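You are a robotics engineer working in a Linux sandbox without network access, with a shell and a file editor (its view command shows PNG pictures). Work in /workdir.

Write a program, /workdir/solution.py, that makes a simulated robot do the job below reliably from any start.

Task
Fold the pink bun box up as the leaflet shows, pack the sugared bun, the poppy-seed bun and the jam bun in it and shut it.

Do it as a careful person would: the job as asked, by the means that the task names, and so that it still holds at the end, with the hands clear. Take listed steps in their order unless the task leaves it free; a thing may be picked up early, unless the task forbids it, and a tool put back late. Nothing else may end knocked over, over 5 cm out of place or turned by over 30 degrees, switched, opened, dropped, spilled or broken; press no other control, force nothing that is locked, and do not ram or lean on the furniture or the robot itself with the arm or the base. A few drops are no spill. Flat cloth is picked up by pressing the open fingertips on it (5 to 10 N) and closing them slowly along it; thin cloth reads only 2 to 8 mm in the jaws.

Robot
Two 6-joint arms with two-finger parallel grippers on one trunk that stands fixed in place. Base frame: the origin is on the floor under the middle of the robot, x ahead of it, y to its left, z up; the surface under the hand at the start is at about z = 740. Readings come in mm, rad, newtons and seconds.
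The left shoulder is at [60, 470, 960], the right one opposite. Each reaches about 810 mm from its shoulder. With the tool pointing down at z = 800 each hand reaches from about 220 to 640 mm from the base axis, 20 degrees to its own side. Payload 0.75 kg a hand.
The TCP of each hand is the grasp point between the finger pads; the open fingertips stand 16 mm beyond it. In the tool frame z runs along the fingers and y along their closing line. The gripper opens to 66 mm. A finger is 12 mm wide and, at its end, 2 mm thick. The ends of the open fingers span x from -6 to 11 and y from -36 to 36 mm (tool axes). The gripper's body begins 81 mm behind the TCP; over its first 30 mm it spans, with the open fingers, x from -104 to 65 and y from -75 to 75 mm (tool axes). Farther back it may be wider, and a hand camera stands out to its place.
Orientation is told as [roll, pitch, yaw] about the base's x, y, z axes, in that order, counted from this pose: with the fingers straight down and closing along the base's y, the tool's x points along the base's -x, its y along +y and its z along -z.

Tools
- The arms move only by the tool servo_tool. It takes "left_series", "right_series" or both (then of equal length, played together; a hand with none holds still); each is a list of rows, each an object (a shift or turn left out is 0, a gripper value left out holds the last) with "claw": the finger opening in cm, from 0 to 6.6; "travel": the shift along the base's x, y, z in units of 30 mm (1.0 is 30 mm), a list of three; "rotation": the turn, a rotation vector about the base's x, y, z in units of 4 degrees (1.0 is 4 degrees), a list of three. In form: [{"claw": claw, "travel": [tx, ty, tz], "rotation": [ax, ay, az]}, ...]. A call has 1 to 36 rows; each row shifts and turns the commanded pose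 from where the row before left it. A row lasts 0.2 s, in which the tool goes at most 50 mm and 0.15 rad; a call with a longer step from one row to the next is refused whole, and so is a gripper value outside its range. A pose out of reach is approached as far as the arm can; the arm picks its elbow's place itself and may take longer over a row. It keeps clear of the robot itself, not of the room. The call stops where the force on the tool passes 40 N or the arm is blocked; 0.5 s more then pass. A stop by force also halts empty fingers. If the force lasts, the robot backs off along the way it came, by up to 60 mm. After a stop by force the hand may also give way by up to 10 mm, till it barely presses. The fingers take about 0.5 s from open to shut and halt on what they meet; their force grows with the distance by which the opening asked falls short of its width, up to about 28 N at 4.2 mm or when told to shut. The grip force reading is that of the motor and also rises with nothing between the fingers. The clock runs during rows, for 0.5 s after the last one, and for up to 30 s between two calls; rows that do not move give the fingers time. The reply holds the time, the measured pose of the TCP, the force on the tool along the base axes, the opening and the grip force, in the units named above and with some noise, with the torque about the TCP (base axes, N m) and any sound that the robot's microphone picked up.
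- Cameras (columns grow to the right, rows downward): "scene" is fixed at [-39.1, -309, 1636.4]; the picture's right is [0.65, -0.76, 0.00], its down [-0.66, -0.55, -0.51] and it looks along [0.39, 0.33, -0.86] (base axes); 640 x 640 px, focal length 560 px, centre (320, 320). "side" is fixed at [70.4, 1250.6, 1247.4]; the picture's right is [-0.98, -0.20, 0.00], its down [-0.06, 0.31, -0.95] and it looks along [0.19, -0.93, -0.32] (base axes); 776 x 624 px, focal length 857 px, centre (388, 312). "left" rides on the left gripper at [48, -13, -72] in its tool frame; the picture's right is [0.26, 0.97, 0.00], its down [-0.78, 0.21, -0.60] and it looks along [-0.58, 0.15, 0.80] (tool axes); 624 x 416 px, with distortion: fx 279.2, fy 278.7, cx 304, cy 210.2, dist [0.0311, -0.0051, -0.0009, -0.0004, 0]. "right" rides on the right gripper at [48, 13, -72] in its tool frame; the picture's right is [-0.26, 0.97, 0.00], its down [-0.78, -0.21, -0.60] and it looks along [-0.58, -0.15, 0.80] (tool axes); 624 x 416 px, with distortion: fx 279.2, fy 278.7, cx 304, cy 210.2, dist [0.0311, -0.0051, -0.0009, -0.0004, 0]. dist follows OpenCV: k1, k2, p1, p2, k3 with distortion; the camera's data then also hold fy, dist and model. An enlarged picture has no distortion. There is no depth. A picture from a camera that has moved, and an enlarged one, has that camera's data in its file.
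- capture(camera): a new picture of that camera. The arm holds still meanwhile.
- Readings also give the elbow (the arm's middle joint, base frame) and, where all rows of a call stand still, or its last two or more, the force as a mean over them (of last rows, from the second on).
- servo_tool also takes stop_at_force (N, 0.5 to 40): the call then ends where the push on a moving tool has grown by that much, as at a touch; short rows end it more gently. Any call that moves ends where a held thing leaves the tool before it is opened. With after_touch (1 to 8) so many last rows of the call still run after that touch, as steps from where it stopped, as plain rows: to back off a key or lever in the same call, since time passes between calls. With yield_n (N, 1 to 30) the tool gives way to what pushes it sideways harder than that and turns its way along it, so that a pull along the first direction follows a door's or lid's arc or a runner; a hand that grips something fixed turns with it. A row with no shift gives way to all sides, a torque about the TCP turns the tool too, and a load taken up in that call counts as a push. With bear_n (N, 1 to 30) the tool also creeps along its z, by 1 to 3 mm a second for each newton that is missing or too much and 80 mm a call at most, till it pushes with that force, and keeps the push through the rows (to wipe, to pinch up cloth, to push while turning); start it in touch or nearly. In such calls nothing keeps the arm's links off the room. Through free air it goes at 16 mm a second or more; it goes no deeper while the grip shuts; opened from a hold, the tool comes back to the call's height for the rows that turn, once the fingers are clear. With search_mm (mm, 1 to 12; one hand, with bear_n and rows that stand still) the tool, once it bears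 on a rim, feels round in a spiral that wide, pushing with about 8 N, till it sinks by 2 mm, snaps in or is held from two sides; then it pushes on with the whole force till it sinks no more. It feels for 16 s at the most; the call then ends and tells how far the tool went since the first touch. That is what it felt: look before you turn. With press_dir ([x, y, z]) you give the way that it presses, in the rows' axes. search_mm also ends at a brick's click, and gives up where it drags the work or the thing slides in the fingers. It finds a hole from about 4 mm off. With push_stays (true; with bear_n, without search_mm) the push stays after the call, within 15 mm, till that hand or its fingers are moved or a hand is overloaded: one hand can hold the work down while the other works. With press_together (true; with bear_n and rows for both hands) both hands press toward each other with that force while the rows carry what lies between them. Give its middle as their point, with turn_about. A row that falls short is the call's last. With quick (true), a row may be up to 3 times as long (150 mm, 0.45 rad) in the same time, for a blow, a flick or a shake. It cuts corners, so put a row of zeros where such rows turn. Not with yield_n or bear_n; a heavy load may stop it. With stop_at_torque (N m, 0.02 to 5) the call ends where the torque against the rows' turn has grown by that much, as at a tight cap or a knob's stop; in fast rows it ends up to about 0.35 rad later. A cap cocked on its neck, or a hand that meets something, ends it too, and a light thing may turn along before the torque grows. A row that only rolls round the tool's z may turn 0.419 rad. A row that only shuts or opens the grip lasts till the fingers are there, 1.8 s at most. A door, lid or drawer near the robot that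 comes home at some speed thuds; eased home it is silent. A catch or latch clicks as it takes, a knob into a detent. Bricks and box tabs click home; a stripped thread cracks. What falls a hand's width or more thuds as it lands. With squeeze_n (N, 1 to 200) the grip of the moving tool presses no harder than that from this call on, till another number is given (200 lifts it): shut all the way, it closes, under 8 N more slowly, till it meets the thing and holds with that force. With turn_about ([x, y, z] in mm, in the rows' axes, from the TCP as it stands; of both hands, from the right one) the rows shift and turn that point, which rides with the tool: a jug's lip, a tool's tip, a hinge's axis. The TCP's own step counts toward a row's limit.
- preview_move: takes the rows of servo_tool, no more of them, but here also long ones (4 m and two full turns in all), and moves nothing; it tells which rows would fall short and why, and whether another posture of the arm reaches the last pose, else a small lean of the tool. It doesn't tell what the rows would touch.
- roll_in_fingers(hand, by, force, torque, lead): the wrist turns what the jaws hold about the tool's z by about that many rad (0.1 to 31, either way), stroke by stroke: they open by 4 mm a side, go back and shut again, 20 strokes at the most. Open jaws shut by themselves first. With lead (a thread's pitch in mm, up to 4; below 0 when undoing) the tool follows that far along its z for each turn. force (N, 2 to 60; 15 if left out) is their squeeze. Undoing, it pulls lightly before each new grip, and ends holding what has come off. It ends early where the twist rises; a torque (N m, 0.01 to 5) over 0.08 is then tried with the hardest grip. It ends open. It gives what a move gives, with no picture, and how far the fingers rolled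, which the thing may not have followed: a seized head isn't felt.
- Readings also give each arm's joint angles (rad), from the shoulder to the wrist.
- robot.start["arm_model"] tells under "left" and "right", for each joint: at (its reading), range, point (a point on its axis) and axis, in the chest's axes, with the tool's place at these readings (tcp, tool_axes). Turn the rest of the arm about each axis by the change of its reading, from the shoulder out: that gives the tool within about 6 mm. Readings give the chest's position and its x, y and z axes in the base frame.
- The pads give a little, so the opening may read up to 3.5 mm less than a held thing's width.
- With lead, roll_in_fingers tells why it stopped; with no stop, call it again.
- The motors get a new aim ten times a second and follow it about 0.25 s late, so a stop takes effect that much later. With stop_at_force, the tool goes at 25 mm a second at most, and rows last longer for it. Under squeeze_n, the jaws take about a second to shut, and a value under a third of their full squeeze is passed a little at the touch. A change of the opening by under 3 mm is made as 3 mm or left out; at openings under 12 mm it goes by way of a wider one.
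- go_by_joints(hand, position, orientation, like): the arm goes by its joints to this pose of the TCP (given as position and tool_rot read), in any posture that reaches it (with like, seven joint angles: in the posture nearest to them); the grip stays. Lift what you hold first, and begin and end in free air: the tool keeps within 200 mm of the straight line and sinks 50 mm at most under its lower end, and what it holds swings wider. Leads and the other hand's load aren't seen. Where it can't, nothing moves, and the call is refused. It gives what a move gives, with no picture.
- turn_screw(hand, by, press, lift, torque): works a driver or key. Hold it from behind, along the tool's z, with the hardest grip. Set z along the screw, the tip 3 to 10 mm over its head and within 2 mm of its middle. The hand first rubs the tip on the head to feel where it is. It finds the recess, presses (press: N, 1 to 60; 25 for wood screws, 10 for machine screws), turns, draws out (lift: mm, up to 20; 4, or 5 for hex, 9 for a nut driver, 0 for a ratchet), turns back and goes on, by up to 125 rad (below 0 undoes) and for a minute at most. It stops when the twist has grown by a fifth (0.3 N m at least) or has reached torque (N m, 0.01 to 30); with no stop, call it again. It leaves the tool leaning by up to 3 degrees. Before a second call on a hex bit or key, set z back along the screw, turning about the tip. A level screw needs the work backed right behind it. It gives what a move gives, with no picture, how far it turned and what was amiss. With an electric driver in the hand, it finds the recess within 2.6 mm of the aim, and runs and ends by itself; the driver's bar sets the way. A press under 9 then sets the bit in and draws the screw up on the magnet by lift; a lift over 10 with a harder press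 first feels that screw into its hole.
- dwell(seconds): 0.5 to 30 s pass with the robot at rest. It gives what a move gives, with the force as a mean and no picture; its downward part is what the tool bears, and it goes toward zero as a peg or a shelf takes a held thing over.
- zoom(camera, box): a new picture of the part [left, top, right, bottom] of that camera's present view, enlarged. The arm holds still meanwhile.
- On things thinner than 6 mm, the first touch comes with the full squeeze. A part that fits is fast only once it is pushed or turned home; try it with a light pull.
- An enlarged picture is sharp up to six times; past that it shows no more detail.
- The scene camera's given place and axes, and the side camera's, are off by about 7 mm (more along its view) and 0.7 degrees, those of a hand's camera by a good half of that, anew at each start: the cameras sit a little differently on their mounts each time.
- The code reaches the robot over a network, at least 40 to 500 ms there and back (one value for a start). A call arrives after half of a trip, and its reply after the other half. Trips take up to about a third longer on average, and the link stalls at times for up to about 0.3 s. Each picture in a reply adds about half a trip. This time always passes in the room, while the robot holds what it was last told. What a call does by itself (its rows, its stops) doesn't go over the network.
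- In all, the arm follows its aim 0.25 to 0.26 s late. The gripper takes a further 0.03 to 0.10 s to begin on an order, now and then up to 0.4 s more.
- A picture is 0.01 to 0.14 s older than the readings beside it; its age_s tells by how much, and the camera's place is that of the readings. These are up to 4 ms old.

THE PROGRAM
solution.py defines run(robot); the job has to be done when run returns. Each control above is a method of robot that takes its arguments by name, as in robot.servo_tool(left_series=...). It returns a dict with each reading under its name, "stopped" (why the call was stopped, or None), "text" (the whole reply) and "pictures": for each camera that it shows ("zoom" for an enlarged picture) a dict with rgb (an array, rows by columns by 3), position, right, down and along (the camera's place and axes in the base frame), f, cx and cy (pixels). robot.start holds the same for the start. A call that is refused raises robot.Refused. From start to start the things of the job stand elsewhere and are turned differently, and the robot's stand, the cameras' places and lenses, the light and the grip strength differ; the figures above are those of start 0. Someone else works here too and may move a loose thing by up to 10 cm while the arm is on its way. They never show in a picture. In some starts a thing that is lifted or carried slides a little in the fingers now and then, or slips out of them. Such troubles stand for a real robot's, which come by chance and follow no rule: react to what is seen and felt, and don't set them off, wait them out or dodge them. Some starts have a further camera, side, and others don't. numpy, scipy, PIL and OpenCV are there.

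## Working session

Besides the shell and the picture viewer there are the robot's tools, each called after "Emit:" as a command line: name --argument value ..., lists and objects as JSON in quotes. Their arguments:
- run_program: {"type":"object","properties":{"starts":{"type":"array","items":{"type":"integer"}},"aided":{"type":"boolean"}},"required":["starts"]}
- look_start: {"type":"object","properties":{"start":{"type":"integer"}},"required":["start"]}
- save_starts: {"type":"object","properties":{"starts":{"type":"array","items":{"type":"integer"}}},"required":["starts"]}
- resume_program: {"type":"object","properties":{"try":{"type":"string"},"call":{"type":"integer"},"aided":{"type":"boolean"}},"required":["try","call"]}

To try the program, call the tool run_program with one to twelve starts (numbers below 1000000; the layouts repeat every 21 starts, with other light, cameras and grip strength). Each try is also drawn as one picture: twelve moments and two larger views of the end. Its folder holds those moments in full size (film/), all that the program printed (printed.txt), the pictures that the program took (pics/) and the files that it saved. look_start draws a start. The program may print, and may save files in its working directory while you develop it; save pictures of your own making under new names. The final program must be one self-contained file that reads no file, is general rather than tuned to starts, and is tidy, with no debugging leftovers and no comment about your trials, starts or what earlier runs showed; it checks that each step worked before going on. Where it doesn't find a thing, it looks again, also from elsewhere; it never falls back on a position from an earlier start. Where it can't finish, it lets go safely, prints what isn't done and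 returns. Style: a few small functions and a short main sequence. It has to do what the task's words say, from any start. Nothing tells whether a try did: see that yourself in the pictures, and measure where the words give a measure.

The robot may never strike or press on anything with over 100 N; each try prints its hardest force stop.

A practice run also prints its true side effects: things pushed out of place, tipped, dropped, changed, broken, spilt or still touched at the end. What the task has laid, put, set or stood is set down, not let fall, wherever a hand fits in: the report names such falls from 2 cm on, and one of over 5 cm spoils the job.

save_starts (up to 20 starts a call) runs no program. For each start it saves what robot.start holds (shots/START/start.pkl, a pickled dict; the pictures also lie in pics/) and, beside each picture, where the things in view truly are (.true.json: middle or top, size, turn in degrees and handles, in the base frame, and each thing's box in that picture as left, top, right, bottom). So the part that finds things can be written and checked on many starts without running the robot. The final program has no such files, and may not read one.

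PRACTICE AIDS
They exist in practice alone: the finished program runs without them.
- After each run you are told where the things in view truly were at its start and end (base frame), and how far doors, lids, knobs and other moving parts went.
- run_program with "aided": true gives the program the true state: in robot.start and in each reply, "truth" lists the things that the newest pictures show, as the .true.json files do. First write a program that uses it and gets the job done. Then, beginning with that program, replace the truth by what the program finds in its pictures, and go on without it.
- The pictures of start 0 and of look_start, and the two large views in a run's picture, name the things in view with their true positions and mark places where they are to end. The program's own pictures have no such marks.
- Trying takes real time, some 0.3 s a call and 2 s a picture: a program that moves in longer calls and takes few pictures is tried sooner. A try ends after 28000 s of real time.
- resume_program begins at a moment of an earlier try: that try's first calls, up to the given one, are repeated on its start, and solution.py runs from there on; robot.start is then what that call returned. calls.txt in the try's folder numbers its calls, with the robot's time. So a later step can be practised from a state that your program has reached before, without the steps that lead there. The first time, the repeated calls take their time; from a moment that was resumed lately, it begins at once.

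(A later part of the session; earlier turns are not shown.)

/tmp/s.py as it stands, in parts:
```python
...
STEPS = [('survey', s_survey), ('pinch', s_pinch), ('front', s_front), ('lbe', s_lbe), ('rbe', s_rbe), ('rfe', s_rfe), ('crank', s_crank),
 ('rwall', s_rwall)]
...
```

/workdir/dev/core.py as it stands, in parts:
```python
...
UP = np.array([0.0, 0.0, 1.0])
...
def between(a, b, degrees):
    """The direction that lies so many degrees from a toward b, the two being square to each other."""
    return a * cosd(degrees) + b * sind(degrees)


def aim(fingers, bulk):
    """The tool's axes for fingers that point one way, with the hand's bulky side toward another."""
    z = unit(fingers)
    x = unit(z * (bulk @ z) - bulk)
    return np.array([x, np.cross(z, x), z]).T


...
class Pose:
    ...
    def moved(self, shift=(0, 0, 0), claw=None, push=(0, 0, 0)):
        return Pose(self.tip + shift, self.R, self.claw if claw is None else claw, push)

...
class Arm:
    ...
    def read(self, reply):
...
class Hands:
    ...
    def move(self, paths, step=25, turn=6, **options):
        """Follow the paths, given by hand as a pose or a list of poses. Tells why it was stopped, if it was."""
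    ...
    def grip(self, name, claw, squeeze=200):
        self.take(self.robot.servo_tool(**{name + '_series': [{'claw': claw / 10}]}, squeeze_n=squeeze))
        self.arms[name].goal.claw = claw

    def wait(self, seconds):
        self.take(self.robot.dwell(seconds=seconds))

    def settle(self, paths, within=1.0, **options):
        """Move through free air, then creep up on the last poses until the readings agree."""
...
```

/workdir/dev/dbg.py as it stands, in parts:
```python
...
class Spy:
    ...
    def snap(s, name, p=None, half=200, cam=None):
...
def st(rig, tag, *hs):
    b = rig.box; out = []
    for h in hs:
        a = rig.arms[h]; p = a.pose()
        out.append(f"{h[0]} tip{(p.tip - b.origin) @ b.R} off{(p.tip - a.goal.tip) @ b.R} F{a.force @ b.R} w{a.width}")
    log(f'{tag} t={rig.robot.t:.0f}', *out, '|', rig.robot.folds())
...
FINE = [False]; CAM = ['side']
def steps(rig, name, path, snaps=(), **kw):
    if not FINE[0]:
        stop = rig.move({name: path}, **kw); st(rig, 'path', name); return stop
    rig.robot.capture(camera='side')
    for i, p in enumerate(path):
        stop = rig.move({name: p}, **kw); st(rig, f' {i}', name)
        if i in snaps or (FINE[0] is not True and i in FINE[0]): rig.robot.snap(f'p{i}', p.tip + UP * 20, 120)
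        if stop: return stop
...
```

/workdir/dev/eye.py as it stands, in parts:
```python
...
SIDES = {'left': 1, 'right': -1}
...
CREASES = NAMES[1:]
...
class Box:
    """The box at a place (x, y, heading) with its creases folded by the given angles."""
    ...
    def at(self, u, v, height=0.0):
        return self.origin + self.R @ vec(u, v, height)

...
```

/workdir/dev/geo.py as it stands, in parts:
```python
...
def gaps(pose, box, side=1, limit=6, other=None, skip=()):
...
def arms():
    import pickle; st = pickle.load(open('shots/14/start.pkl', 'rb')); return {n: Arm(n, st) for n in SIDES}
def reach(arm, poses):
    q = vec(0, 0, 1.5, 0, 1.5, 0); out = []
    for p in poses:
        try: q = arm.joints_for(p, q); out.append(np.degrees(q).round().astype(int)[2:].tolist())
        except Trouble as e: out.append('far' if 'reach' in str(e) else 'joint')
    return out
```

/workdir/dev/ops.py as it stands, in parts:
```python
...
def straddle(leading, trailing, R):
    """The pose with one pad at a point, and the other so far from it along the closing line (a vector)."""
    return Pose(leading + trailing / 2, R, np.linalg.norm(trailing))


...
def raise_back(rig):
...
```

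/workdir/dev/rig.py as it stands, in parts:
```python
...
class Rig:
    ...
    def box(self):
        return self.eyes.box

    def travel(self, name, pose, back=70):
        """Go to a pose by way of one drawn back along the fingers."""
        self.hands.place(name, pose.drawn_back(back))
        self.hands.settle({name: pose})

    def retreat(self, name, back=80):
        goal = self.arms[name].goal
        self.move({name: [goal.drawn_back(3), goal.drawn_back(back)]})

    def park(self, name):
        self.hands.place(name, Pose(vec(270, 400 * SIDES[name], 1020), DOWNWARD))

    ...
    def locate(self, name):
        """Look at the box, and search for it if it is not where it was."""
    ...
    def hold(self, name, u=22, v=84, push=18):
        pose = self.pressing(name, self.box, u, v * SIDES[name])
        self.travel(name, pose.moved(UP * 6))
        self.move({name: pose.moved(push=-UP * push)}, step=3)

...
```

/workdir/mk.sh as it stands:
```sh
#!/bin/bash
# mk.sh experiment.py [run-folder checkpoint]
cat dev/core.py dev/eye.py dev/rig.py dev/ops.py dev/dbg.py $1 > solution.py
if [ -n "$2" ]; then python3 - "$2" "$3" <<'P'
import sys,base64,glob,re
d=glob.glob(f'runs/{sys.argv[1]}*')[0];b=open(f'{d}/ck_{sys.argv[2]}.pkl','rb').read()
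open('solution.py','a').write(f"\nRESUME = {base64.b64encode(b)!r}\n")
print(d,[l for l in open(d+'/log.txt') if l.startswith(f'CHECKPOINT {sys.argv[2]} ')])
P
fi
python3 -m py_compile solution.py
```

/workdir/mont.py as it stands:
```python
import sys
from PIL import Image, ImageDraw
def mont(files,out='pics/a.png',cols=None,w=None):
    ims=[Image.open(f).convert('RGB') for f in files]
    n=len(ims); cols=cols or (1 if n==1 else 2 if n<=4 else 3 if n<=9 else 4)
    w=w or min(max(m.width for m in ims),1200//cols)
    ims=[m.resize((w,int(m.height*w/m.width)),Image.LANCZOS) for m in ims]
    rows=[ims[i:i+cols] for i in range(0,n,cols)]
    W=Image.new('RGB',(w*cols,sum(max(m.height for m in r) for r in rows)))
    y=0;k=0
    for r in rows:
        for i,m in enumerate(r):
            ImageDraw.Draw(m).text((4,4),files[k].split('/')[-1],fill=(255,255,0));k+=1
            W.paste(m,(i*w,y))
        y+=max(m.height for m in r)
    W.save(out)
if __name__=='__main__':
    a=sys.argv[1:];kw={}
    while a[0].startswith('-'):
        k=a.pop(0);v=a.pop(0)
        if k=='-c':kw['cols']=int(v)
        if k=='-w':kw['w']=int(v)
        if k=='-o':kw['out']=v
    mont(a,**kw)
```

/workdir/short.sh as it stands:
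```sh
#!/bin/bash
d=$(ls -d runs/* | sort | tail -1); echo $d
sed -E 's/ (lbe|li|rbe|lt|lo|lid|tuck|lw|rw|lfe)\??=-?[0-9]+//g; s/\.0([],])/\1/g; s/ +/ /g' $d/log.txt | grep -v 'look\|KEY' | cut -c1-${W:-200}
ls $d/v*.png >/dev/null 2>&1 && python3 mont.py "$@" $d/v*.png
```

```bash
cd /workdir && ./short.sh
```

```text
runs/049_start10
== sweep
 0 t=438 r tip[ 8.4 -232.7 2.5] off[ 0.4 -2.1 -1.1] F[ 1.9 -0.9 -0.5] w1.8 | [356, 198, 741] -3 t0 front=84 back=92 rfe?=88 rt=-2 ri=13
 1 t=440 r tip[ 8.4 -229.6 14.4] off[ 0.4 -3. -1.2] F[-0.8 -0.7 -0.6] w2.4 | [356, 198, 741] -3 t0 front=84 back=92 rfe?=88 rt=2 ri=21
 2 t=441 r tip[ 9.1 -223. 28. ] off[ 1.1 -2.4 -1.6] F[0.5 0. 0.1] w2.4 | [356, 198, 741] -3 t0 front=84 back=92 rfe?=88 ro=1 rt=7 ri=28
 3 t=443 r tip[ 9.5 -204.5 50.1] off[1.5 0.1 0.5] F[1.7 0.7 0.7] w2.4 | [356, 198, 741] -3 t0 front?=84 back=92 rfe?=88 ro=5 rt=13 ri=42
 4 t=445 r tip[ 9.9 -191.1 56. ] off[ 1.9 -2.5 0.4] F[-0.1 -3.4 -1.2] w2.4 | [356, 198, 741] -3 t0 front?=84 back?=92 rfe?=88 ro=5 rt=13 ri=56
 5 t=447 r tip[ 8.9 -179.3 10.4] off[ 0.9 -0.7 0.9] F[ 0.1 -2.2 0.7] w2.4 | [356, 198, 741] -3 t0 front?=84 back?=92 rfe=88 ro=2 rt=11 ri=72
 6 t=448 r tip[ 11.3 -174.1 18.6] off[ 3.3 -5.5 -5. ] F[ 1.5 -2.1 -0.9] w1.8 | [357, 199, 741] -3 t0 front?=84 back?=92 rfe=88 ro=9 rt=11 ri=71
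 7 t=450 r tip[ 13.4 -164.9 30.9] off[ 5.4 -10.3 -6.6] F[-0.9 -6.5 -1.5] w1.8 | [358, 199, 741] -3 t0 front?=84 back?=92 rfe=88 ro=21 rt=12 ri=103
 8 t=452 r tip[ 11. -152.7 41.4] off[ 3. -4.1 -2.1] F[ 0.7 -2.2 -0.6] w2.4 | [357, 199, 741] -3 t0 front?=84 back?=92 rfe=88 ro=19 rt=9 ri=109
 9 t=455 r tip[ 6.1 -191.5 32.1] off[-1.9 -0.9 -1.4] F[-1.3 -2.1 -0.5] w2.6 | [357, 199, 741] -3 t0 front?=84 back?=92 rfe=88 ro=6 rt=2 ri=65
 10 t=456 r tip[ 6.2 -195.1 61.5] off[-1.8 -2.4 -0.1] F[ 0.7 -0.8 -1.1] w2.6 | [357, 199, 741] -3 t0 front?=84 back?=92 rfe=88 ro=8 rt=2 ri=60
 11 t=458 r tip[ 7.1 -174.6 63.5] off[-0.9 -1. -0.1] F[ 0.4 0.7 -0.5] w2.6 | [357, 199, 741] -3 t0 front?=84 back?=92 rfe=88 ro=8 rt=4 ri=78
 12 t=460 r tip[ 7. -158.8 53.2] off[-1. -2.2 -0.4] F[-0.5 -3.1 0.7] w2.6 | [357, 199, 741] -3 t0 front?=84 back?=92 rfe=88 ro=7 rt=6 ri=97
 13 t=462 r tip[ 8.4 -144.9 39.6] off[ 0.4 -0.3 2. ] F[ 0.6 -0.1 0. ] w2.6 | [357, 199, 741] -3 t0 front?=84 back?=92 rfe=88 ro=3 rt=8 ri=120
 14 t=463 r tip[ 8.3 -137.2 24.6] off[0.3 1.4 3. ] F[-0.5 -0.9 0.6] w2.8 | [357, 199, 741] -3 t0 front?=84 back?=92 rfe=88 rt=8 ri=142
 15 t=465 r tip[ 7.8 -136.3 11.2] off[-0.2 0.3 1.7] F[-0.6 -1.7 1.6] w2.4 | [357, 199, 741] -3 t0 front?=84 back?=92 rfe=88 rt=14 ri=156
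back t=472 r tip[ 6.6 -191.2 61.4] off[-1.4 1.4 -0.2] F[-0.2 0.7 -1.1] w2.6 | [357, 199, 741] -3 t0 front?=84 back?=92 rfe=88 ro=8 rt=2 ri=91
TRUE [357, 199, 741] -3 t0 front?=84 back?=92 rfe=88 ro=8 rt=2 ri=91
CHECKPOINT sweep 283
== rwall
 0 t=483 r tip[ 8.4 -172.1 1.3] off[ 0.4 -4.4 -3.7] F[-0.9 -2.6 -0.2] w0.0 | [357, 199, 741] -3 t0 front?=84 back?=92 rfe=88 ro=5 rt=2 ri=91
 1 t=484 r tip[ 11.5 -169.2 13.7] off[ 3.5 -7.5 -4.3] F[ 1.1 -2.8 0.7] w0.0 | [358, 199, 741] -2 t0 front?=84 back?=92 rfe=88 ro=15 rt=2 ri=97
 2 t=486 r tip[ 15.6 -164.4 28.3] off[ 7.6 -10. -1.4] F[ -2.6 -11. 2.1] w5.6 | [360, 203, 741] -2 t0 front?=84 back?=92 rfe=88 ro=26 rt=1 ri=95
 3 t=488 r tip[ 22.5 -151.5 45.3] off[14.5 -7.3 4.8] F[-0.2 -7.3 7. ] w11.4 | [364, 205, 741] 0 t0 front?=84 back?=92 rfe=88 ro=47 rt=-2 ri=92
 4 t=490 r tip[ 14.1 -129.7 51. ] off[ 6.1 -0.6 2.5] F[ 1.6 2.6 -0.7] w12.2 | [363, 205, 741] 0 t0 front?=84 back?=92 rfe=88 ro=71 ri=90
 5 t=492 r tip[ 12.8 -118.1 52.9] off[ 4.8 -4.1 -0.3] F[-0.3 -2.5 -0.7] w12.0 | [363, 205, 741] -1 t0 front?=84 back?=92 rfe=88 ro=82 ri=85
 6 t=494 r tip[ 11.6 -113. 64. ] off[ 3.6 -5.7 -8.2] F[ 0.9 1.8 -4. ] w17.2 | [362, 204, 745] -1 t2 front?=84 back?=92 rfe=89 ro=85 rt=-1 ri=84
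 7 t=495 r tip[ 15.9 -108. 64.5] off[ 7.9 -10.1 -5.1] F[ -2. -10.4 0.2] w22.2 | [365, 206, 745] 0 t2 front?=84 back?=92 rfe=90 ro=90 rt=-6 ri=85
back t=498 l tip[ 9.1 114.4 5.9] off[-5.2 10.9 -6.8] F[ 1.6 4.5 -1. ] w1.4 | [362, 207, 746] 1 t2 front?=84 back?=92 rfe=92 ro=91 rt=-2 ri=84
 0 t=500 r tip[ 17.5 -104.7 57.7] off[ 9.5 -8. -2.4] F[ 0.1 -5.8 0.7] w24.6 | [364, 212, 742] 2 t0 front?=84 back?=92 rfe=95 ro=91 rt=3 ri=84
 1 t=501 r tip[ 19.9 -103.2 58.9] off[11.9 -6.3 7. ] F[ -2.2 -12.7 4.8] w21.2 | [365, 213, 741] 2 t0 front?=84 back?=92 rfe=95 ro=91 rt=8 ri=84
 2 t=502 r tip[ 21.2 -98.8 60.7] off[13.2 -0.4 17. ] F[ 0.1 -3.8 8.8] w17.2 | [366, 215, 741] 3 t0 front?=84 back?=92 rfe=96 ro=91 rt=17 ri=84
 3 t=504 r tip[ 21.4 -97.7 62.1] off[13.4 2. 27.1] F[ 0.8 0.1 12.9] w13.2 | [365, 215, 741] 3 t0 front?=84 back?=92 rfe=96 ro=91 rt=25 ri=84
shut t=505 r tip[ 20. -97.3 59.9] off[12. 2.3 24.9] F[ 0.4 -0.2 10.8] w0.0 | [364, 210, 741] 2 t0 front?=84 back?=92 rfe=95 ro=91 rt=14 ri=84
open t=511 r tip[ 22.7 -89.7 56. ] off[14.7 -4.1 21. ] F[-1.3 -1.9 11. ] w47.6 | [365, 241, 741] 5 t0 front?=84 back=90 rfe=98 ro=91 rt=31 ri=82
out t=512 r tip[-30.1 -88.5 79.3] off[-2. -2.2 -3.2] F[-0.8 -0.6 -0.9] w66.0 | [319, 241, 741] -28 t0 front=83 back=89 rfe=88 ro=58 rt=13 ri=88
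CHEAT place [319. 240. -29.] [354.6 198.9 -3.1]
TRUE [319, 240, 741] -29 t0 front=83 back=89 rfe=88 ro=52 rt=13 ri=89
CHECKPOINT rwall 318
```

```bash
cd /workdir && cat > dev/s7.py <<'P'
def wpath(box, side, table, u=6):
    """rows: outer fingertip (far, height), lean, pitch, claw, down, inward"""
    out, path = box.v * SIDES[side], []
    for far, height, lean, pitch, claw, *push in table:
        R = aim(between(between(-UP, -out, lean), box.u, pitch), box.u)
        p = straddle(box.at(u, 105.7 * SIDES[side], height) + out * far, between(-out, UP, lean) * claw, R)
        path.append(p.moved(push=-UP * push[0] - out * push[1]) if push else p)
    return path
SWEEP = [(140, 16, 25, 0, 30), (137, 3, 25, 0, 30), (122, 3, 25, 0, 30), (116, 14, 25, 0, 30), (108, 27, 25, 3, 30), (96, 38, 25, 6, 30),
         (82, 44, 25, 8, 30), (67, 45, 25, 12, 30), (51, 41, 25, 16, 30), (40, 30, 25, 18, 30), (34, 17, 25, 18, 26), (32, 7, 25, 18, 22, 2, 0)]
RAMP = [(82, 30, 30, 5, 60), (78, 4, 30, 5, 60), (74, 1.5, 30, 5, 60, 2, 0), (66, 1.5, 30, 5, 60, 1, 2), (64, 8, 30, 5, 60, 0, 2), (59, 17, 30, 8, 62), (52, 28, 30, 12, 66), (43, 38, 30, 17, 66),
        (30, 48, 30, 22, 66), (16, 54, 30, 27, 66), (1, 56, 30, 31, 66)]
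FOLD = [(1, 56, 20, 33, 42), (1, 48, 10, 35, 36), (1, 40, 6, 36, 28), (1, 34, 4, 37, 18), (1, 32, 4, 37, 11)]
def s_prep(rig):
    CAM[0] = 'scene'; side = 'right'
    rig.hands.grip('left', 30); rig.retreat('left'); rig.hold('left', 8, 76, 26)
    rig.travel(side, wpath(rig.box, side, SWEEP)[0].moved(UP * 60, 66), 30)
    rig.locate(side)
    path = wpath(rig.box, side, SWEEP)
    rig.hands.settle({side: [path[0].moved(UP * 30), path[1]]})
    FINE[0] = (9,)
    steps(rig, side, path[2:], step=8, turn=4)
    rig.hands.wait(5)
    rig.move({side: [p.moved() for p in path[-2:5:-1]] + [path[6].moved(UP * 40, 60)]}, step=12)
    path = wpath(rig.box, side, RAMP)
    rig.hands.settle({side: [path[0].moved(UP * 50)] + path[:2]})
    FINE[0] = (1, 4, 8)
    steps(rig, side, path[2:], step=6, turn=4)
    rig.move({side: [p.moved() for p in path[-2:5:-1]] + [path[6].moved(UP * 70 - rig.box.v * 15)]}, step=12)
    rig.robot.capture(camera='scene'); st(rig, 'back', side)
def s_crank(rig):
    FINE[0] = False
    rig.retreat('left'); rig.park('right')
    raise_back(rig)
    rig.robot.snap('crank', rig.box.at(0, 0, 50), 200)
STEPS[-2:] = [('prep', s_prep), ('crank', s_crank)]
P
cat dev/s5.py dev/s7.py > /tmp/s.py; ./mk.sh /tmp/s.py 032 rfe; cat dev/off.py
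cat > /tmp/o.py <<'P'
exec(open('dev/off.py').read())
exec(open('dev/s7.py').read().split('def s_prep')[0])
A=arms()
for side in ('right','left'):
  for y0 in (130,200):
    b=Box((350,y0,0),{**{k:0 for k in CREASES},'front':85,'back':90,'left back ear':92,'right back ear':92,'left front ear':90,'right front ear':90})
    for n,T in (('sweep',SWEEP),('ramp',RAMP+FOLD)):
        print(side,y0,n,[r if isinstance(r,str) else r[1:] for r in reach(A[side],wpath(b,side,T))])
for p in wpath(b,'right',SWEEP+RAMP+FOLD): print(gaps(p,b,-1,skip=('f+/r','f-/r','f+/t','f-/t')),{k:v for k,v in gaps(p,b,-1).items() if k[-2:] in('fe','be') and k[0]=='f'})
P
python3 /tmp/o.py
```

```text
runs/032_start10 ['CHECKPOINT rfe 229\n']
for f in ('core','eye','rig','ops','geo'): exec(open(f'/workdir/dev/{f}.py').read())
np.set_printoptions(precision=1, suppress=True, linewidth=220)
A=arms();flat=dict.fromkeys(CREASES,0)
right 130 sweep [[39, 30, 10], [41, 28, 9], [39, 29, 12], [36, 30, 15], [32, 28, 21], [27, 26, 28], [21, 25, 35], [12, 21, 47], [-2, 19, 62], [-10, 17, 72], [-12, 16, 73], [-13, 15, 74]]
right 130 ramp [[38, 25, 19], [42, 22, 15], [42, 22, 16], [40, 23, 18], [38, 23, 20], [33, 20, 27], [21, 17, 40], [2, 14, 61], [-23, 15, 88], [-44, 18, 109], [-54, 22, 121], [-47, 33, 109], [-44, 45, 101], [-44, 49, 100], [-46, 50, 100], [-46, 49, 101]]
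right 200 sweep [[31, 33, 25], [32, 32, 24], [30, 33, 28], [28, 34, 30], [23, 33, 36], [18, 31, 43], [13, 31, 49], [4, 29, 58], [-6, 28, 69], [-11, 27, 75], [-12, 26, 76], [-12, 25, 77]]
right 200 ramp [[26, 29, 36], [28, 27, 35], [27, 27, 35], [26, 28, 37], [25, 29, 38], [19, 27, 45], [9, 25, 56], [-5, 24, 71], [-19, 25, 86], [-32, 28, 99], [-40, 31, 107], [-37, 44, 99], [-36, 58, 91], [-37, 63, 89], [-39, 64, 89], [-39, 63, 90]]
left 130 sweep [[46, 36, -36], [49, 34, -39], [50, 33, -38], [48, 34, -34], [50, 32, -34], [53, 29, -33], [55, 27, -31], [64, 21, -36], [81, 15, -49], [103, 13, -69], [116, 13, -81], [124, 14, -89]]
left 130 ramp [[62, 32, -39], [70, 29, -48], [71, 29, -48], [72, 28, -47], [70, 29, -44], [74, 26, -47], [82, 22, -50], [97, 18, -62], [120, 14, -80], [157, 13, -112], 'joint', 'joint', [84, -21, -35], [88, -25, -39], [86, -27, -37], [84, -27, -35]]
left 200 sweep [[40, 41, -43], [42, 38, -46], [44, 37, -44], [42, 39, -42], [45, 37, -42], [49, 34, -42], [52, 32, -42], [61, 27, -48], [77, 21, -60], [95, 19, -75], [105, 19, -84], [112, 20, -91]]
left 200 ramp [[56, 37, -47], [63, 34, -54], [64, 33, -55], [65, 33, -54], [63, 33, -52], [68, 31, -54], [75, 28, -58], [88, 24, -67], [106, 21, -79], [131, 19, -99], [156, 20, -118], 'joint', 'joint', 'joint', 'joint', 'joint']
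{} {}
{} {}
{} {}
{} {}
{} {}
{} {}
{} {}
{} {}
{} {}
{} {}
{} {}
{} {}
{} {}
{} {}
{} {}
{} {}
{} {}
{} {'f+/rbe': 6}
{} {}
{} {}
{} {}
{} {}
{} {}
{} {}
{} {'f-/rbe': 3, 'f-/rfe': 4}
{} {'f-/rbe': 3, 'f-/rfe': 3}
{} {'f-/rbe': 3, 'f-/rfe': 3}
{} {'f+/rbe': 5, 'f-/rbe': 3, 'f-/rfe': 3}
```

Emit:
resume_program --try "032_start10" --call 229 --aided true

```text
start 10: the program ran to its end; ended at 493 s after 67 calls; force stops 0; side effects: bb box left back ear is still touched; picture: runs/050_start10/film.png
truly, at the start (base frame, mm): pink bun box middle [320.0, 189.0, 741.0], turned -112.0 degrees; sugared bun middle [425.0, -267.0, 762.0], turned -126.0 degrees; pink bun box inside top [324.0, 188.0, 742.0], turned -112.0 degrees; poppy-seed bun middle [357.0, -216.0, 762.0], turned -57.0 degrees; jam bun middle [289.0, -165.0, 762.0], turned 14.0 degrees; bun platter middle [357.0, -216.0, 745.0], turned 54.0 degrees; pink bun box right inner wall middle [244.0, 1.0, 741.0], turned to 0.0 degrees (shut 90.0, open 0.0); pink bun box right outer wall middle [269.0, 62.0, 741.0], turned to -0.0 degrees (shut 90.0, open 0.0); pink bun box right front ear middle [196.0, 102.0, 741.0], turned to -0.0 degrees (shut 90.0, open 0.0); pink bun box right wall top middle [256.0, 31.0, 741.0], turned to 0.0 degrees (shut 90.0, open 0.0); pink bun box right back ear middle [349.0, 40.0, 741.0], turned to 0.0 degrees (shut 90.0, open 0.0); pink bun box front wall middle [242.0, 221.0, 741.0], turned to 0.0 degrees (shut 90.0, open 0.0); pink bun box right lid wing middle [432.0, 14.0, 741.0], turned to 0.0 degrees (shut 90.0, open 0.0); pink bun box back wall middle [399.0, 157.0, 741.0], turned to -0.0 degrees (shut 90.0, open 0.0); pink bun box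 lid middle [476.0, 126.0, 741.0], turned to -0.0 degrees (shut 90.0, open 0.0); pink bun box left front ear middle [291.0, 338.0, 741.0], turned to -0.0 degrees (shut 90.0, open 0.0)
truly, at the end (base frame, mm): pink bun box middle [365.0, 202.0, 741.0], turned -93.0 degrees; sugared bun middle [425.0, -267.0, 762.0], turned -126.0 degrees; pink bun box inside top [369.0, 202.0, 742.0], turned -93.0 degrees; poppy-seed bun middle [357.0, -216.0, 762.0], turned -57.0 degrees; jam bun middle [289.0, -165.0, 762.0], turned 14.0 degrees; pink bun box left back ear middle [404.0, 304.0, 773.0], turned to 89.0 degrees (shut 90.0, open 0.0); pink bun box left outer wall middle [372.0, 339.0, 741.0], turned to 0.5 degrees (shut 90.0, open 0.0); pink bun box left front ear middle [315.0, 332.0, 770.0], turned to -0.3 degrees (shut 90.0, open 0.0); pink bun box left wall top middle [374.0, 372.0, 742.0], turned to 0.5 degrees (shut 90.0, open 0.0); pink bun box left inner wall middle [376.0, 404.0, 750.0], turned to 15.7 degrees (shut 90.0, open 0.0); pink bun box left lid wing middle [437.0, 319.0, 856.0], turned to 0.4 degrees (shut 90.0, open 0.0); pink bun box back wall middle [421.0, 199.0, 772.0], turned to 84.0 degrees (shut 90.0, open 0.0); pink bun box front wall middle [308.0, 206.0, 772.0], turned to 83.8 degrees (shut 90.0, open 0.0); pink bun box lid middle [430.0, 199.0, 855.0], turned to 0.1 degrees (shut 90.0, open 0.0); pink bun box right back ear middle [392.0, 100.0, 773.0], turned to 96.7 degrees (shut 90.0, open 0.0); pink bun box tuck flap middle [438.0, 198.0, 935.0], turned to 0.0 degrees (shut 90.0, open 0.0)
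truly, parts that move: pink bun box right inner wall turns from 90 (shut) to 0 (open) degrees: 0 at the start, -0.1 to 134.9 on the way, 63.3 at the end; pink bun box right outer wall turns from 90 (shut) to 0 (open) degrees: -0 at the start, -0.1 to 13.4 on the way, 0.1 at the end; pink bun box right front ear turns from 90 (shut) to 0 (open) degrees: -0 at the start, -7.5 to 169.2 on the way, 88.2 at the end; pink bun box right wall top turns from 90 (shut) to 0 (open) degrees: 0 at the start, -3.4 to 14.9 on the way, -1.5 at the end; pink bun box right back ear turns from 90 (shut) to 0 (open) degrees: 0 at the start, 0 to 171.9 on the way, 96.7 at the end; pink bun box front wall turns from 90 (shut) to 0 (open) degrees: 0 at the start, 0 to 141.7 on the way, 83.8 at the end; pink bun box right lid wing turns from 90 (shut) to 0 (open) degrees: 0 at the start, 0 to 0.3 on the way, 0.2 at the end; pink bun box back wall turns from 90 (shut) to 0 (open) degrees: -0 at the start, -0.2 to 84 on the way, 84 at the end
```

```bash
cd /workdir && ./short.sh
```

```text
runs/050_start10
== prep
 0 t=418 r tip[ 5.9 -213.2 9.6] off[-0.1 1. 0.2] F[ 0.5 0.8 -0.3] w30.0 | [353, 199, 741] -6 t0 front=84 rfe=88 rt=-1 ri=13
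 1 t=420 r tip[ 6.6 -210. 18.5] off[ 0.6 -1.9 -1.9] F[-0.3 -2.3 -0.4] w30.0 | [353, 199, 741] -6 t0 front=84 rfe=88 rt=1 ri=18
 2 t=421 r tip[ 7. -200.9 32.7] off[ 1. -0.8 -0.6] F[ 1.1 1.5 -0.8] w30.0 | [353, 199, 741] -6 t0 front=84 rfe=88 ro=4 rt=5 ri=24
 3 t=423 r tip[ 7.8 -188.3 43.5] off[ 1.8 -0.2 -0.8] F[ 0.8 0.8 -1.1] w30.2 | [354, 199, 741] -6 t0 front=84 rfe=88 ro=8 rt=9 ri=32
 4 t=424 r tip[ 7.3 -177.1 49.4] off[ 1.3 -2.9 -0.9] F[-1.3 -3.3 -1.3] w30.2 | [354, 199, 741] -6 t0 front=84 rfe=88 ro=12 rt=11 ri=34
 5 t=426 r tip[ 8.4 -162.1 49.5] off[ 2.4 -2.9 -1.9] F[-1.7 -4.4 0.1] w30.4 | [354, 199, 741] -6 t0 front=84 rfe=88 ro=13 rt=15 ri=50
 6 t=428 r tip[ 8.6 -144. 45.3] off[ 2.6 -0.9 -2. ] F[-0.9 -0.7 0.5] w30.4 | [354, 199, 741] -6 t0 front=84 rfe=88 ro=12 rt=13 ri=97
 7 t=429 r tip[ 9.9 -140.7 29. ] off[ 3.9 -8.6 -7.4] F[-2. -9.1 0.7] w31.6 | [354, 199, 741] -5 t0 front=84 rfe=88 rt=9 ri=123
 8 t=431 r tip[ 15.4 -135.1 27.7] off[ 9.4 -7.2 5.2] F[ -2.2 -12. 13. ] w31.6 | [358, 204, 741] -5 t0 front=84 rfe=88 rt=-2 ri=134
 9 t=432 r tip[ 17.1 -133.7 27.7] off[11.1 -6. 16.1] F[ -6.3 -21.4 24.5] w31.4 | [359, 205, 741] -4 t0 front=84 rfe=88 rt=-3 ri=135
 0 t=451 r tip[ 6.2 -154.6 16.7] off[ 0.2 -0.9 0.2] F[-0.3 -0.2 2.3] w60.2 | [360, 205, 741] -4 t0 front=84 rfe=88 ro=1 rt=1 ri=79
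 1 t=452 r tip[ 3.8 -143. 17.3] off[-2.2 2.7 0.8] F[ 0.9 0.6 -0.1] w60.2 | [360, 205, 741] -4 t0 front=84 rfe=88 ro=1 rt=1 ri=79
 2 t=454 r tip[ 3.3 -140.5 22.7] off[-2.7 3.3 -0.3] F[ 1.7 4.1 -0.4] w60.2 | [360, 205, 741] -4 t0 front=84 rfe=88 rt=1 ri=81
 3 t=456 r tip[ 7.3 -137.8 29.3] off[ 1.3 0.1 -3.2] F[ 0.6 0.6 -0.9] w63.2 | [360, 205, 741] -4 t0 front=84 rfe=88 ro=2 rt=2 ri=90
 4 t=458 r tip[ 8.6 -129.9 43.7] off[ 2.6 -0.8 -0.8] F[ 0.7 1.1 -0.2] w66.0 | [360, 205, 741] -4 t0 front=84 rfe=88 ro=2 rt=4 ri=103
 5 t=460 r tip[ 7.5 -120.2 53.4] off[ 1.5 -0.1 -1.1] F[-0.4 -1.6 -0.6] w66.0 | [360, 205, 741] -4 t0 front=84 rfe=88 ro=4 rt=5 ri=112
 6 t=461 r tip[ 6.6 -107.6 63.7] off[ 0.6 -0.5 -0.8] F[ 0.3 0. -1.7] w66.0 | [360, 205, 741] -4 t0 front=84 rfe=88 ro=4 rt=5 ri=118
 7 t=463 r tip[ 7. -94.7 68.9] off[ 1. -1.6 -1.6] F[-0.9 -3.1 -0.9] w66.0 | [360, 205, 741] -4 t0 front=84 rfe=88 ri=80
 8 t=465 r tip[ 5.8 -78.6 73. ] off[-0.2 -0.4 0.5] F[-1.9 -7.6 0.2] w66.0 | [360, 205, 741] -4 t0 front=84 rfe=88 ri=79
back t=469 r tip[ 4.5 -143.9 112.5] off[-1.5 0.3 -2. ] F[0.9 1.9 0.2] w66.0 | [360, 205, 741] -4 t0 front=84 rfe=88 rt=-2 ri=63
CHEAT place [360. 205. -4.] [353. 199.5 -5.3]
TRUE [360, 205, 741] -4 t0 front=84 rfe=88 rt=-2 ri=63
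CHECKPOINT prep 282
== crank
gripped t=485 l tip[ 62.8 103.6 41.5] off[0.3 0.1 0.6] F[1.1 0.2 0.4] w0.8 | [360, 204, 741] -4 t0 front=84 rfe?=88 rt?=-2 ri?=63
path t=491 l tip[ 13.6 104. 11.8] off[-0.4 0.5 -0.2] F[-0.8 1.7 4.2] w1.0 | [365, 202, 741] -3 t0 front=84 back=84 rfe?=88 rt?=-2 ri?=63
CHEAT place [365. 202. -3.] [360.3 204.5 -4.2]
TRUE [365, 202, 741] -3 t0 front=84 back=84 rfe?=88 rt?=-2 ri?=63
CHECKPOINT crank 296
```

```bash
cd /workdir && python3 - <<'P'
s=open('dev/s7.py').read()
a=s.index('SWEEP = ');b=s.index('RAMP = ')
s=s[:a]+'''SWEEP = [(138, 16, 25, 0, 0), (137, 3, 25, 0, 0), (125, 3, 25, 0, 0), (121, 15, 25, 0, 0), (114, 30, 25, 3, 0), (99, 45, 25, 6, 0),
         (83, 49, 25, 8, 0), (68, 48, 25, 12, 0), (51, 43, 25, 16, 0), (39, 31, 25, 18, 0), (33, 17, 25, 18, 0), (31, 7, 25, 18, 0, 2, 0)]
'''+s[b:]
open('dev/s7.py','w').write(s)
P
cat dev/s5.py dev/s7.py > /tmp/s.py; ./mk.sh /tmp/s.py 032 rfe
```

```text
runs/032_start10 ['CHECKPOINT rfe 229\n']
```

Emit:
resume_program --try "032_start10" --call 229 --aided true

```text
start 10: the program ran to its end; ended at 500 s after 72 calls; force stops 0; side effects: bb box left back ear is still touched; picture: runs/051_start10/film.png
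truly, at the start (base frame, mm): pink bun box middle [320.0, 189.0, 741.0], turned -112.0 degrees; sugared bun middle [425.0, -267.0, 762.0], turned -126.0 degrees; pink bun box inside top [324.0, 188.0, 742.0], turned -112.0 degrees; poppy-seed bun middle [357.0, -216.0, 762.0], turned -57.0 degrees; jam bun middle [289.0, -165.0, 762.0], turned 14.0 degrees; bun platter middle [357.0, -216.0, 745.0], turned 54.0 degrees; pink bun box right inner wall middle [244.0, 1.0, 741.0], turned to 0.0 degrees (shut 90.0, open 0.0); pink bun box right outer wall middle [269.0, 62.0, 741.0], turned to -0.0 degrees (shut 90.0, open 0.0); pink bun box right front ear middle [196.0, 102.0, 741.0], turned to -0.0 degrees (shut 90.0, open 0.0); pink bun box right wall top middle [256.0, 31.0, 741.0], turned to 0.0 degrees (shut 90.0, open 0.0); pink bun box right back ear middle [349.0, 40.0, 741.0], turned to 0.0 degrees (shut 90.0, open 0.0); pink bun box front wall middle [242.0, 221.0, 741.0], turned to 0.0 degrees (shut 90.0, open 0.0); pink bun box right lid wing middle [432.0, 14.0, 741.0], turned to 0.0 degrees (shut 90.0, open 0.0); pink bun box back wall middle [399.0, 157.0, 741.0], turned to -0.0 degrees (shut 90.0, open 0.0); pink bun box lid middle [476.0, 126.0, 741.0], turned to -0.0 degrees (shut 90.0, open 0.0); pink bun box left front ear middle [291.0, 338.0, 741.0], turned to -0.0 degrees (shut 90.0, open 0.0)
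truly, at the end (base frame, mm): pink bun box middle [358.0, 197.0, 741.0], turned -94.0 degrees; sugared bun middle [425.0, -267.0, 762.0], turned -126.0 degrees; pink bun box inside top [362.0, 196.0, 742.0], turned -94.0 degrees; poppy-seed bun middle [357.0, -216.0, 762.0], turned -57.0 degrees; jam bun middle [289.0, -165.0, 762.0], turned 14.0 degrees; pink bun box left back ear middle [398.0, 299.0, 772.0], turned to 88.2 degrees (shut 90.0, open 0.0); pink bun box left outer wall middle [367.0, 333.0, 741.0], turned to 0.6 degrees (shut 90.0, open 0.0); pink bun box left front ear middle [310.0, 327.0, 770.0], turned to -0.3 degrees (shut 90.0, open 0.0); pink bun box left wall top middle [369.0, 367.0, 742.0], turned to 0.5 degrees (shut 90.0, open 0.0); pink bun box left inner wall middle [371.0, 398.0, 751.0], turned to 15.7 degrees (shut 90.0, open 0.0); pink bun box left lid wing middle [430.0, 313.0, 856.0], turned to 0.4 degrees (shut 90.0, open 0.0); pink bun box back wall middle [415.0, 193.0, 772.0], turned to 84.6 degrees (shut 90.0, open 0.0); pink bun box front wall middle [302.0, 200.0, 772.0], turned to 83.8 degrees (shut 90.0, open 0.0); pink bun box lid middle [423.0, 193.0, 855.0], turned to 0.0 degrees (shut 90.0, open 0.0); pink bun box right back ear middle [385.0, 94.0, 772.0], turned to 96.7 degrees (shut 90.0, open 0.0); pink bun box right front ear middle [319.0, 95.0, 773.0], turned to 88.4 degrees (shut 90.0, open 0.0)
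truly, parts that move: pink bun box right inner wall turns from 90 (shut) to 0 (open) degrees: 0 at the start, 0 to 155.8 on the way, 92.4 at the end; pink bun box right outer wall turns from 90 (shut) to 0 (open) degrees: -0 at the start, -0 to 90.5 on the way, 35.3 at the end; pink bun box right front ear turns from 90 (shut) to 0 (open) degrees: -0 at the start, -0 to 91.7 on the way, 88.4 at the end; pink bun box right wall top turns from 90 (shut) to 0 (open) degrees: 0 at the start, -1 to 20.8 on the way, 8.7 at the end; pink bun box right back ear turns from 90 (shut) to 0 (open) degrees: 0 at the start, 0 to 96.8 on the way, 96.7 at the end; pink bun box front wall turns from 90 (shut) to 0 (open) degrees: 0 at the start, 0 to 85.1 on the way, 83.8 at the end; pink bun box right lid wing turns from 90 (shut) to 0 (open) degrees: 0 at the start, 0 to 0 on the way, 0 at the end; pink bun box back wall turns from 90 (shut) to 0 (open) degrees: -0 at the start, -0.1 to 84.6 on the way, 84.6 at the end
```

```bash
cd /workdir && ./short.sh
```

```text
runs/051_start10
== prep
 0 t=423 r tip[ 7. -233.1 2.2] off[ 1. -2.4 -0.8] F[-1.3 -3.5 2.2] w0.0 | [354, 199, 741] -6 t0 front=84 rfe=88 rt=-1 ri=13
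 1 t=425 r tip[ 7. -228.7 12.5] off[ 1. -2. -2.5] F[ 0.9 -2.7 0.8] w0.0 | [354, 199, 741] -6 t0 front=84 rfe=88 rt=1 ri=19
 2 t=427 r tip[ 7.4 -220.7 29.3] off[ 1.4 -1. -0.7] F[ 0.7 -2. -0.6] w0.0 | [354, 199, 741] -6 t0 front=84 rfe=88 rt=7 ri=30
 3 t=428 r tip[ 7.9 -205.9 44.7] off[ 1.9 -1.2 -0.3] F[1.1 1.8 0.1] w0.0 | [354, 199, 741] -6 t0 front=84 rfe=88 rt=13 ri=44
 4 t=430 r tip[ 7.6 -188.6 50.2] off[1.6 0.1 1.2] F[-0.1 -2.5 0.1] w0.0 | [354, 199, 741] -6 t0 front=84 rfe=88 rt=11 ri=64
 5 t=431 r tip[ 6.9 -175. 46.8] off[ 0.9 -1.3 -1.2] F[-0.4 -0.8 -0.5] w0.0 | [354, 199, 741] -6 t0 front=84 rfe=88 ro=3 rt=10 ri=76
 6 t=433 r tip[ 7.4 -156.5 42.2] off[ 1.4 0.2 -0.8] F[ 0.7 1.3 -0.8] w0.0 | [354, 199, 741] -6 t0 front=84 rfe=88 ro=4 rt=10 ri=102
 7 t=435 r tip[ 7.5 -144.8 31.2] off[ 1.5 -0.1 0.2] F[ 0.7 -0.5 -0.2] w0.0 | [354, 198, 741] -6 t0 front=84 rfe=88 ro=1 rt=10 ri=127
 8 t=436 r tip[ 7.3 -138.4 19.9] off[1.3 0.3 2.9] F[-1.1 -5. 1.1] w0.0 | [354, 198, 741] -6 t0 front=84 rfe=88 rt=9 ri=147
 9 t=438 r tip[ 6.5 -136.6 7.4] off[0.5 0.1 0.4] F[ 0.2 -2.1 2.7] w0.0 | [354, 198, 741] -6 t0 front=84 rfe=88 rt=21 ri=156
 0 t=454 r tip[ 8.4 -154.8 16.2] off[ 2.4 -1.1 -0.3] F[-2.3 -3.4 0.9] w60.0 | [354, 198, 741] -6 t0 front=84 rfe=88 ro=1 rt=9 ri=92
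 1 t=456 r tip[ 6.9 -144.8 16.7] off[0.9 0.9 0.2] F[ 1.8 -0.6 2.6] w60.4 | [354, 198, 741] -6 t0 front=84 rfe=88 ro=1 rt=9 ri=92
 2 t=458 r tip[ 5.5 -144. 19.2] off[-0.5 -0.3 -3.8] F[-0.4 -3.5 -0.9] w60.6 | [354, 198, 741] -6 t0 front=84 rfe=88 ro=4 rt=9 ri=92
 3 t=459 r tip[ 8.2 -141. 26.3] off[ 2.2 -3.1 -6.2] F[ 2.1 3.3 -1.7] w60.4 | [354, 198, 741] -6 t0 front=84 rfe=88 ro=13 rt=9 ri=92
 4 t=461 r tip[ 11.4 -132.3 42. ] off[ 5.4 -3.2 -2.5] F[-0.2 -1.9 -1.4] w63.6 | [354, 198, 741] -6 t0 front=84 rfe=88 ro=29 rt=9 ri=92
 5 t=463 r tip[ 10.3 -120.9 53.8] off[ 4.3 -0.8 -0.7] F[-1.1 -1.2 -0.6] w63.6 | [354, 198, 741] -6 t0 front=84 rfe=88 ro=44 rt=9 ri=92
 6 t=464 r tip[ 10.8 -108.1 62. ] off[ 4.8 -1. -2.5] F[-0.6 -0.8 0.2] w63.6 | [354, 198, 741] -6 t0 front=84 rfe=88 ro=57 rt=9 ri=92
 7 t=466 r tip[ 9.6 -94.9 69.3] off[ 3.6 -1.8 -1.2] F[-0.3 -4.6 -1.8] w63.6 | [354, 198, 741] -6 t0 front=84 rfe=88 ro=73 rt=9 ri=92
 8 t=468 r tip[ 10.1 -79.3 72.3] off[ 4.1 -1.2 -0.2] F[ 1.3 2.1 -1. ] w63.6 | [354, 198, 741] -6 t0 front=84 rfe=92 ro=90 rt=9 ri=92
back t=472 r tip[ 7.8 -144.3 114.4] off[ 1.8 -0.2 -0.1] F[ 0.1 -0.4 -0.3] w63.6 | [355, 198, 741] -6 t0 front=84 rfe=88 ro=35 rt=9 ri=92
TRUE [355, 198, 741] -6 t0 front=84 rfe=88 ro=35 rt=9 ri=92
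CHECKPOINT prep 284
== crank
gripped t=492 l tip[ 63.2 102.6 41.4] off[ 0.7 -0.9 0.5] F[-1.6 0.7 0.3] w0.8 | [355, 197, 741] -5 t0 front=84 rfe?=88 ro?=35 rt?=9 ri?=92
path t=498 l tip[ 12.9 103.8 10.5] off[-1.1 0.3 -1.5] F[-0.3 2.7 5.9] w1.0 | [359, 197, 741] -4 t0 front=84 back=85 rfe=88 ro?=35 rt?=9 ri?=92
CHEAT place [359. 197. -4.] [353.9 199.2 -5.4]
TRUE [359, 197, 741] -4 t0 front=84 back=85 rfe=88 ro?=35 rt?=9 ri?=92
CHECKPOINT crank 301
```

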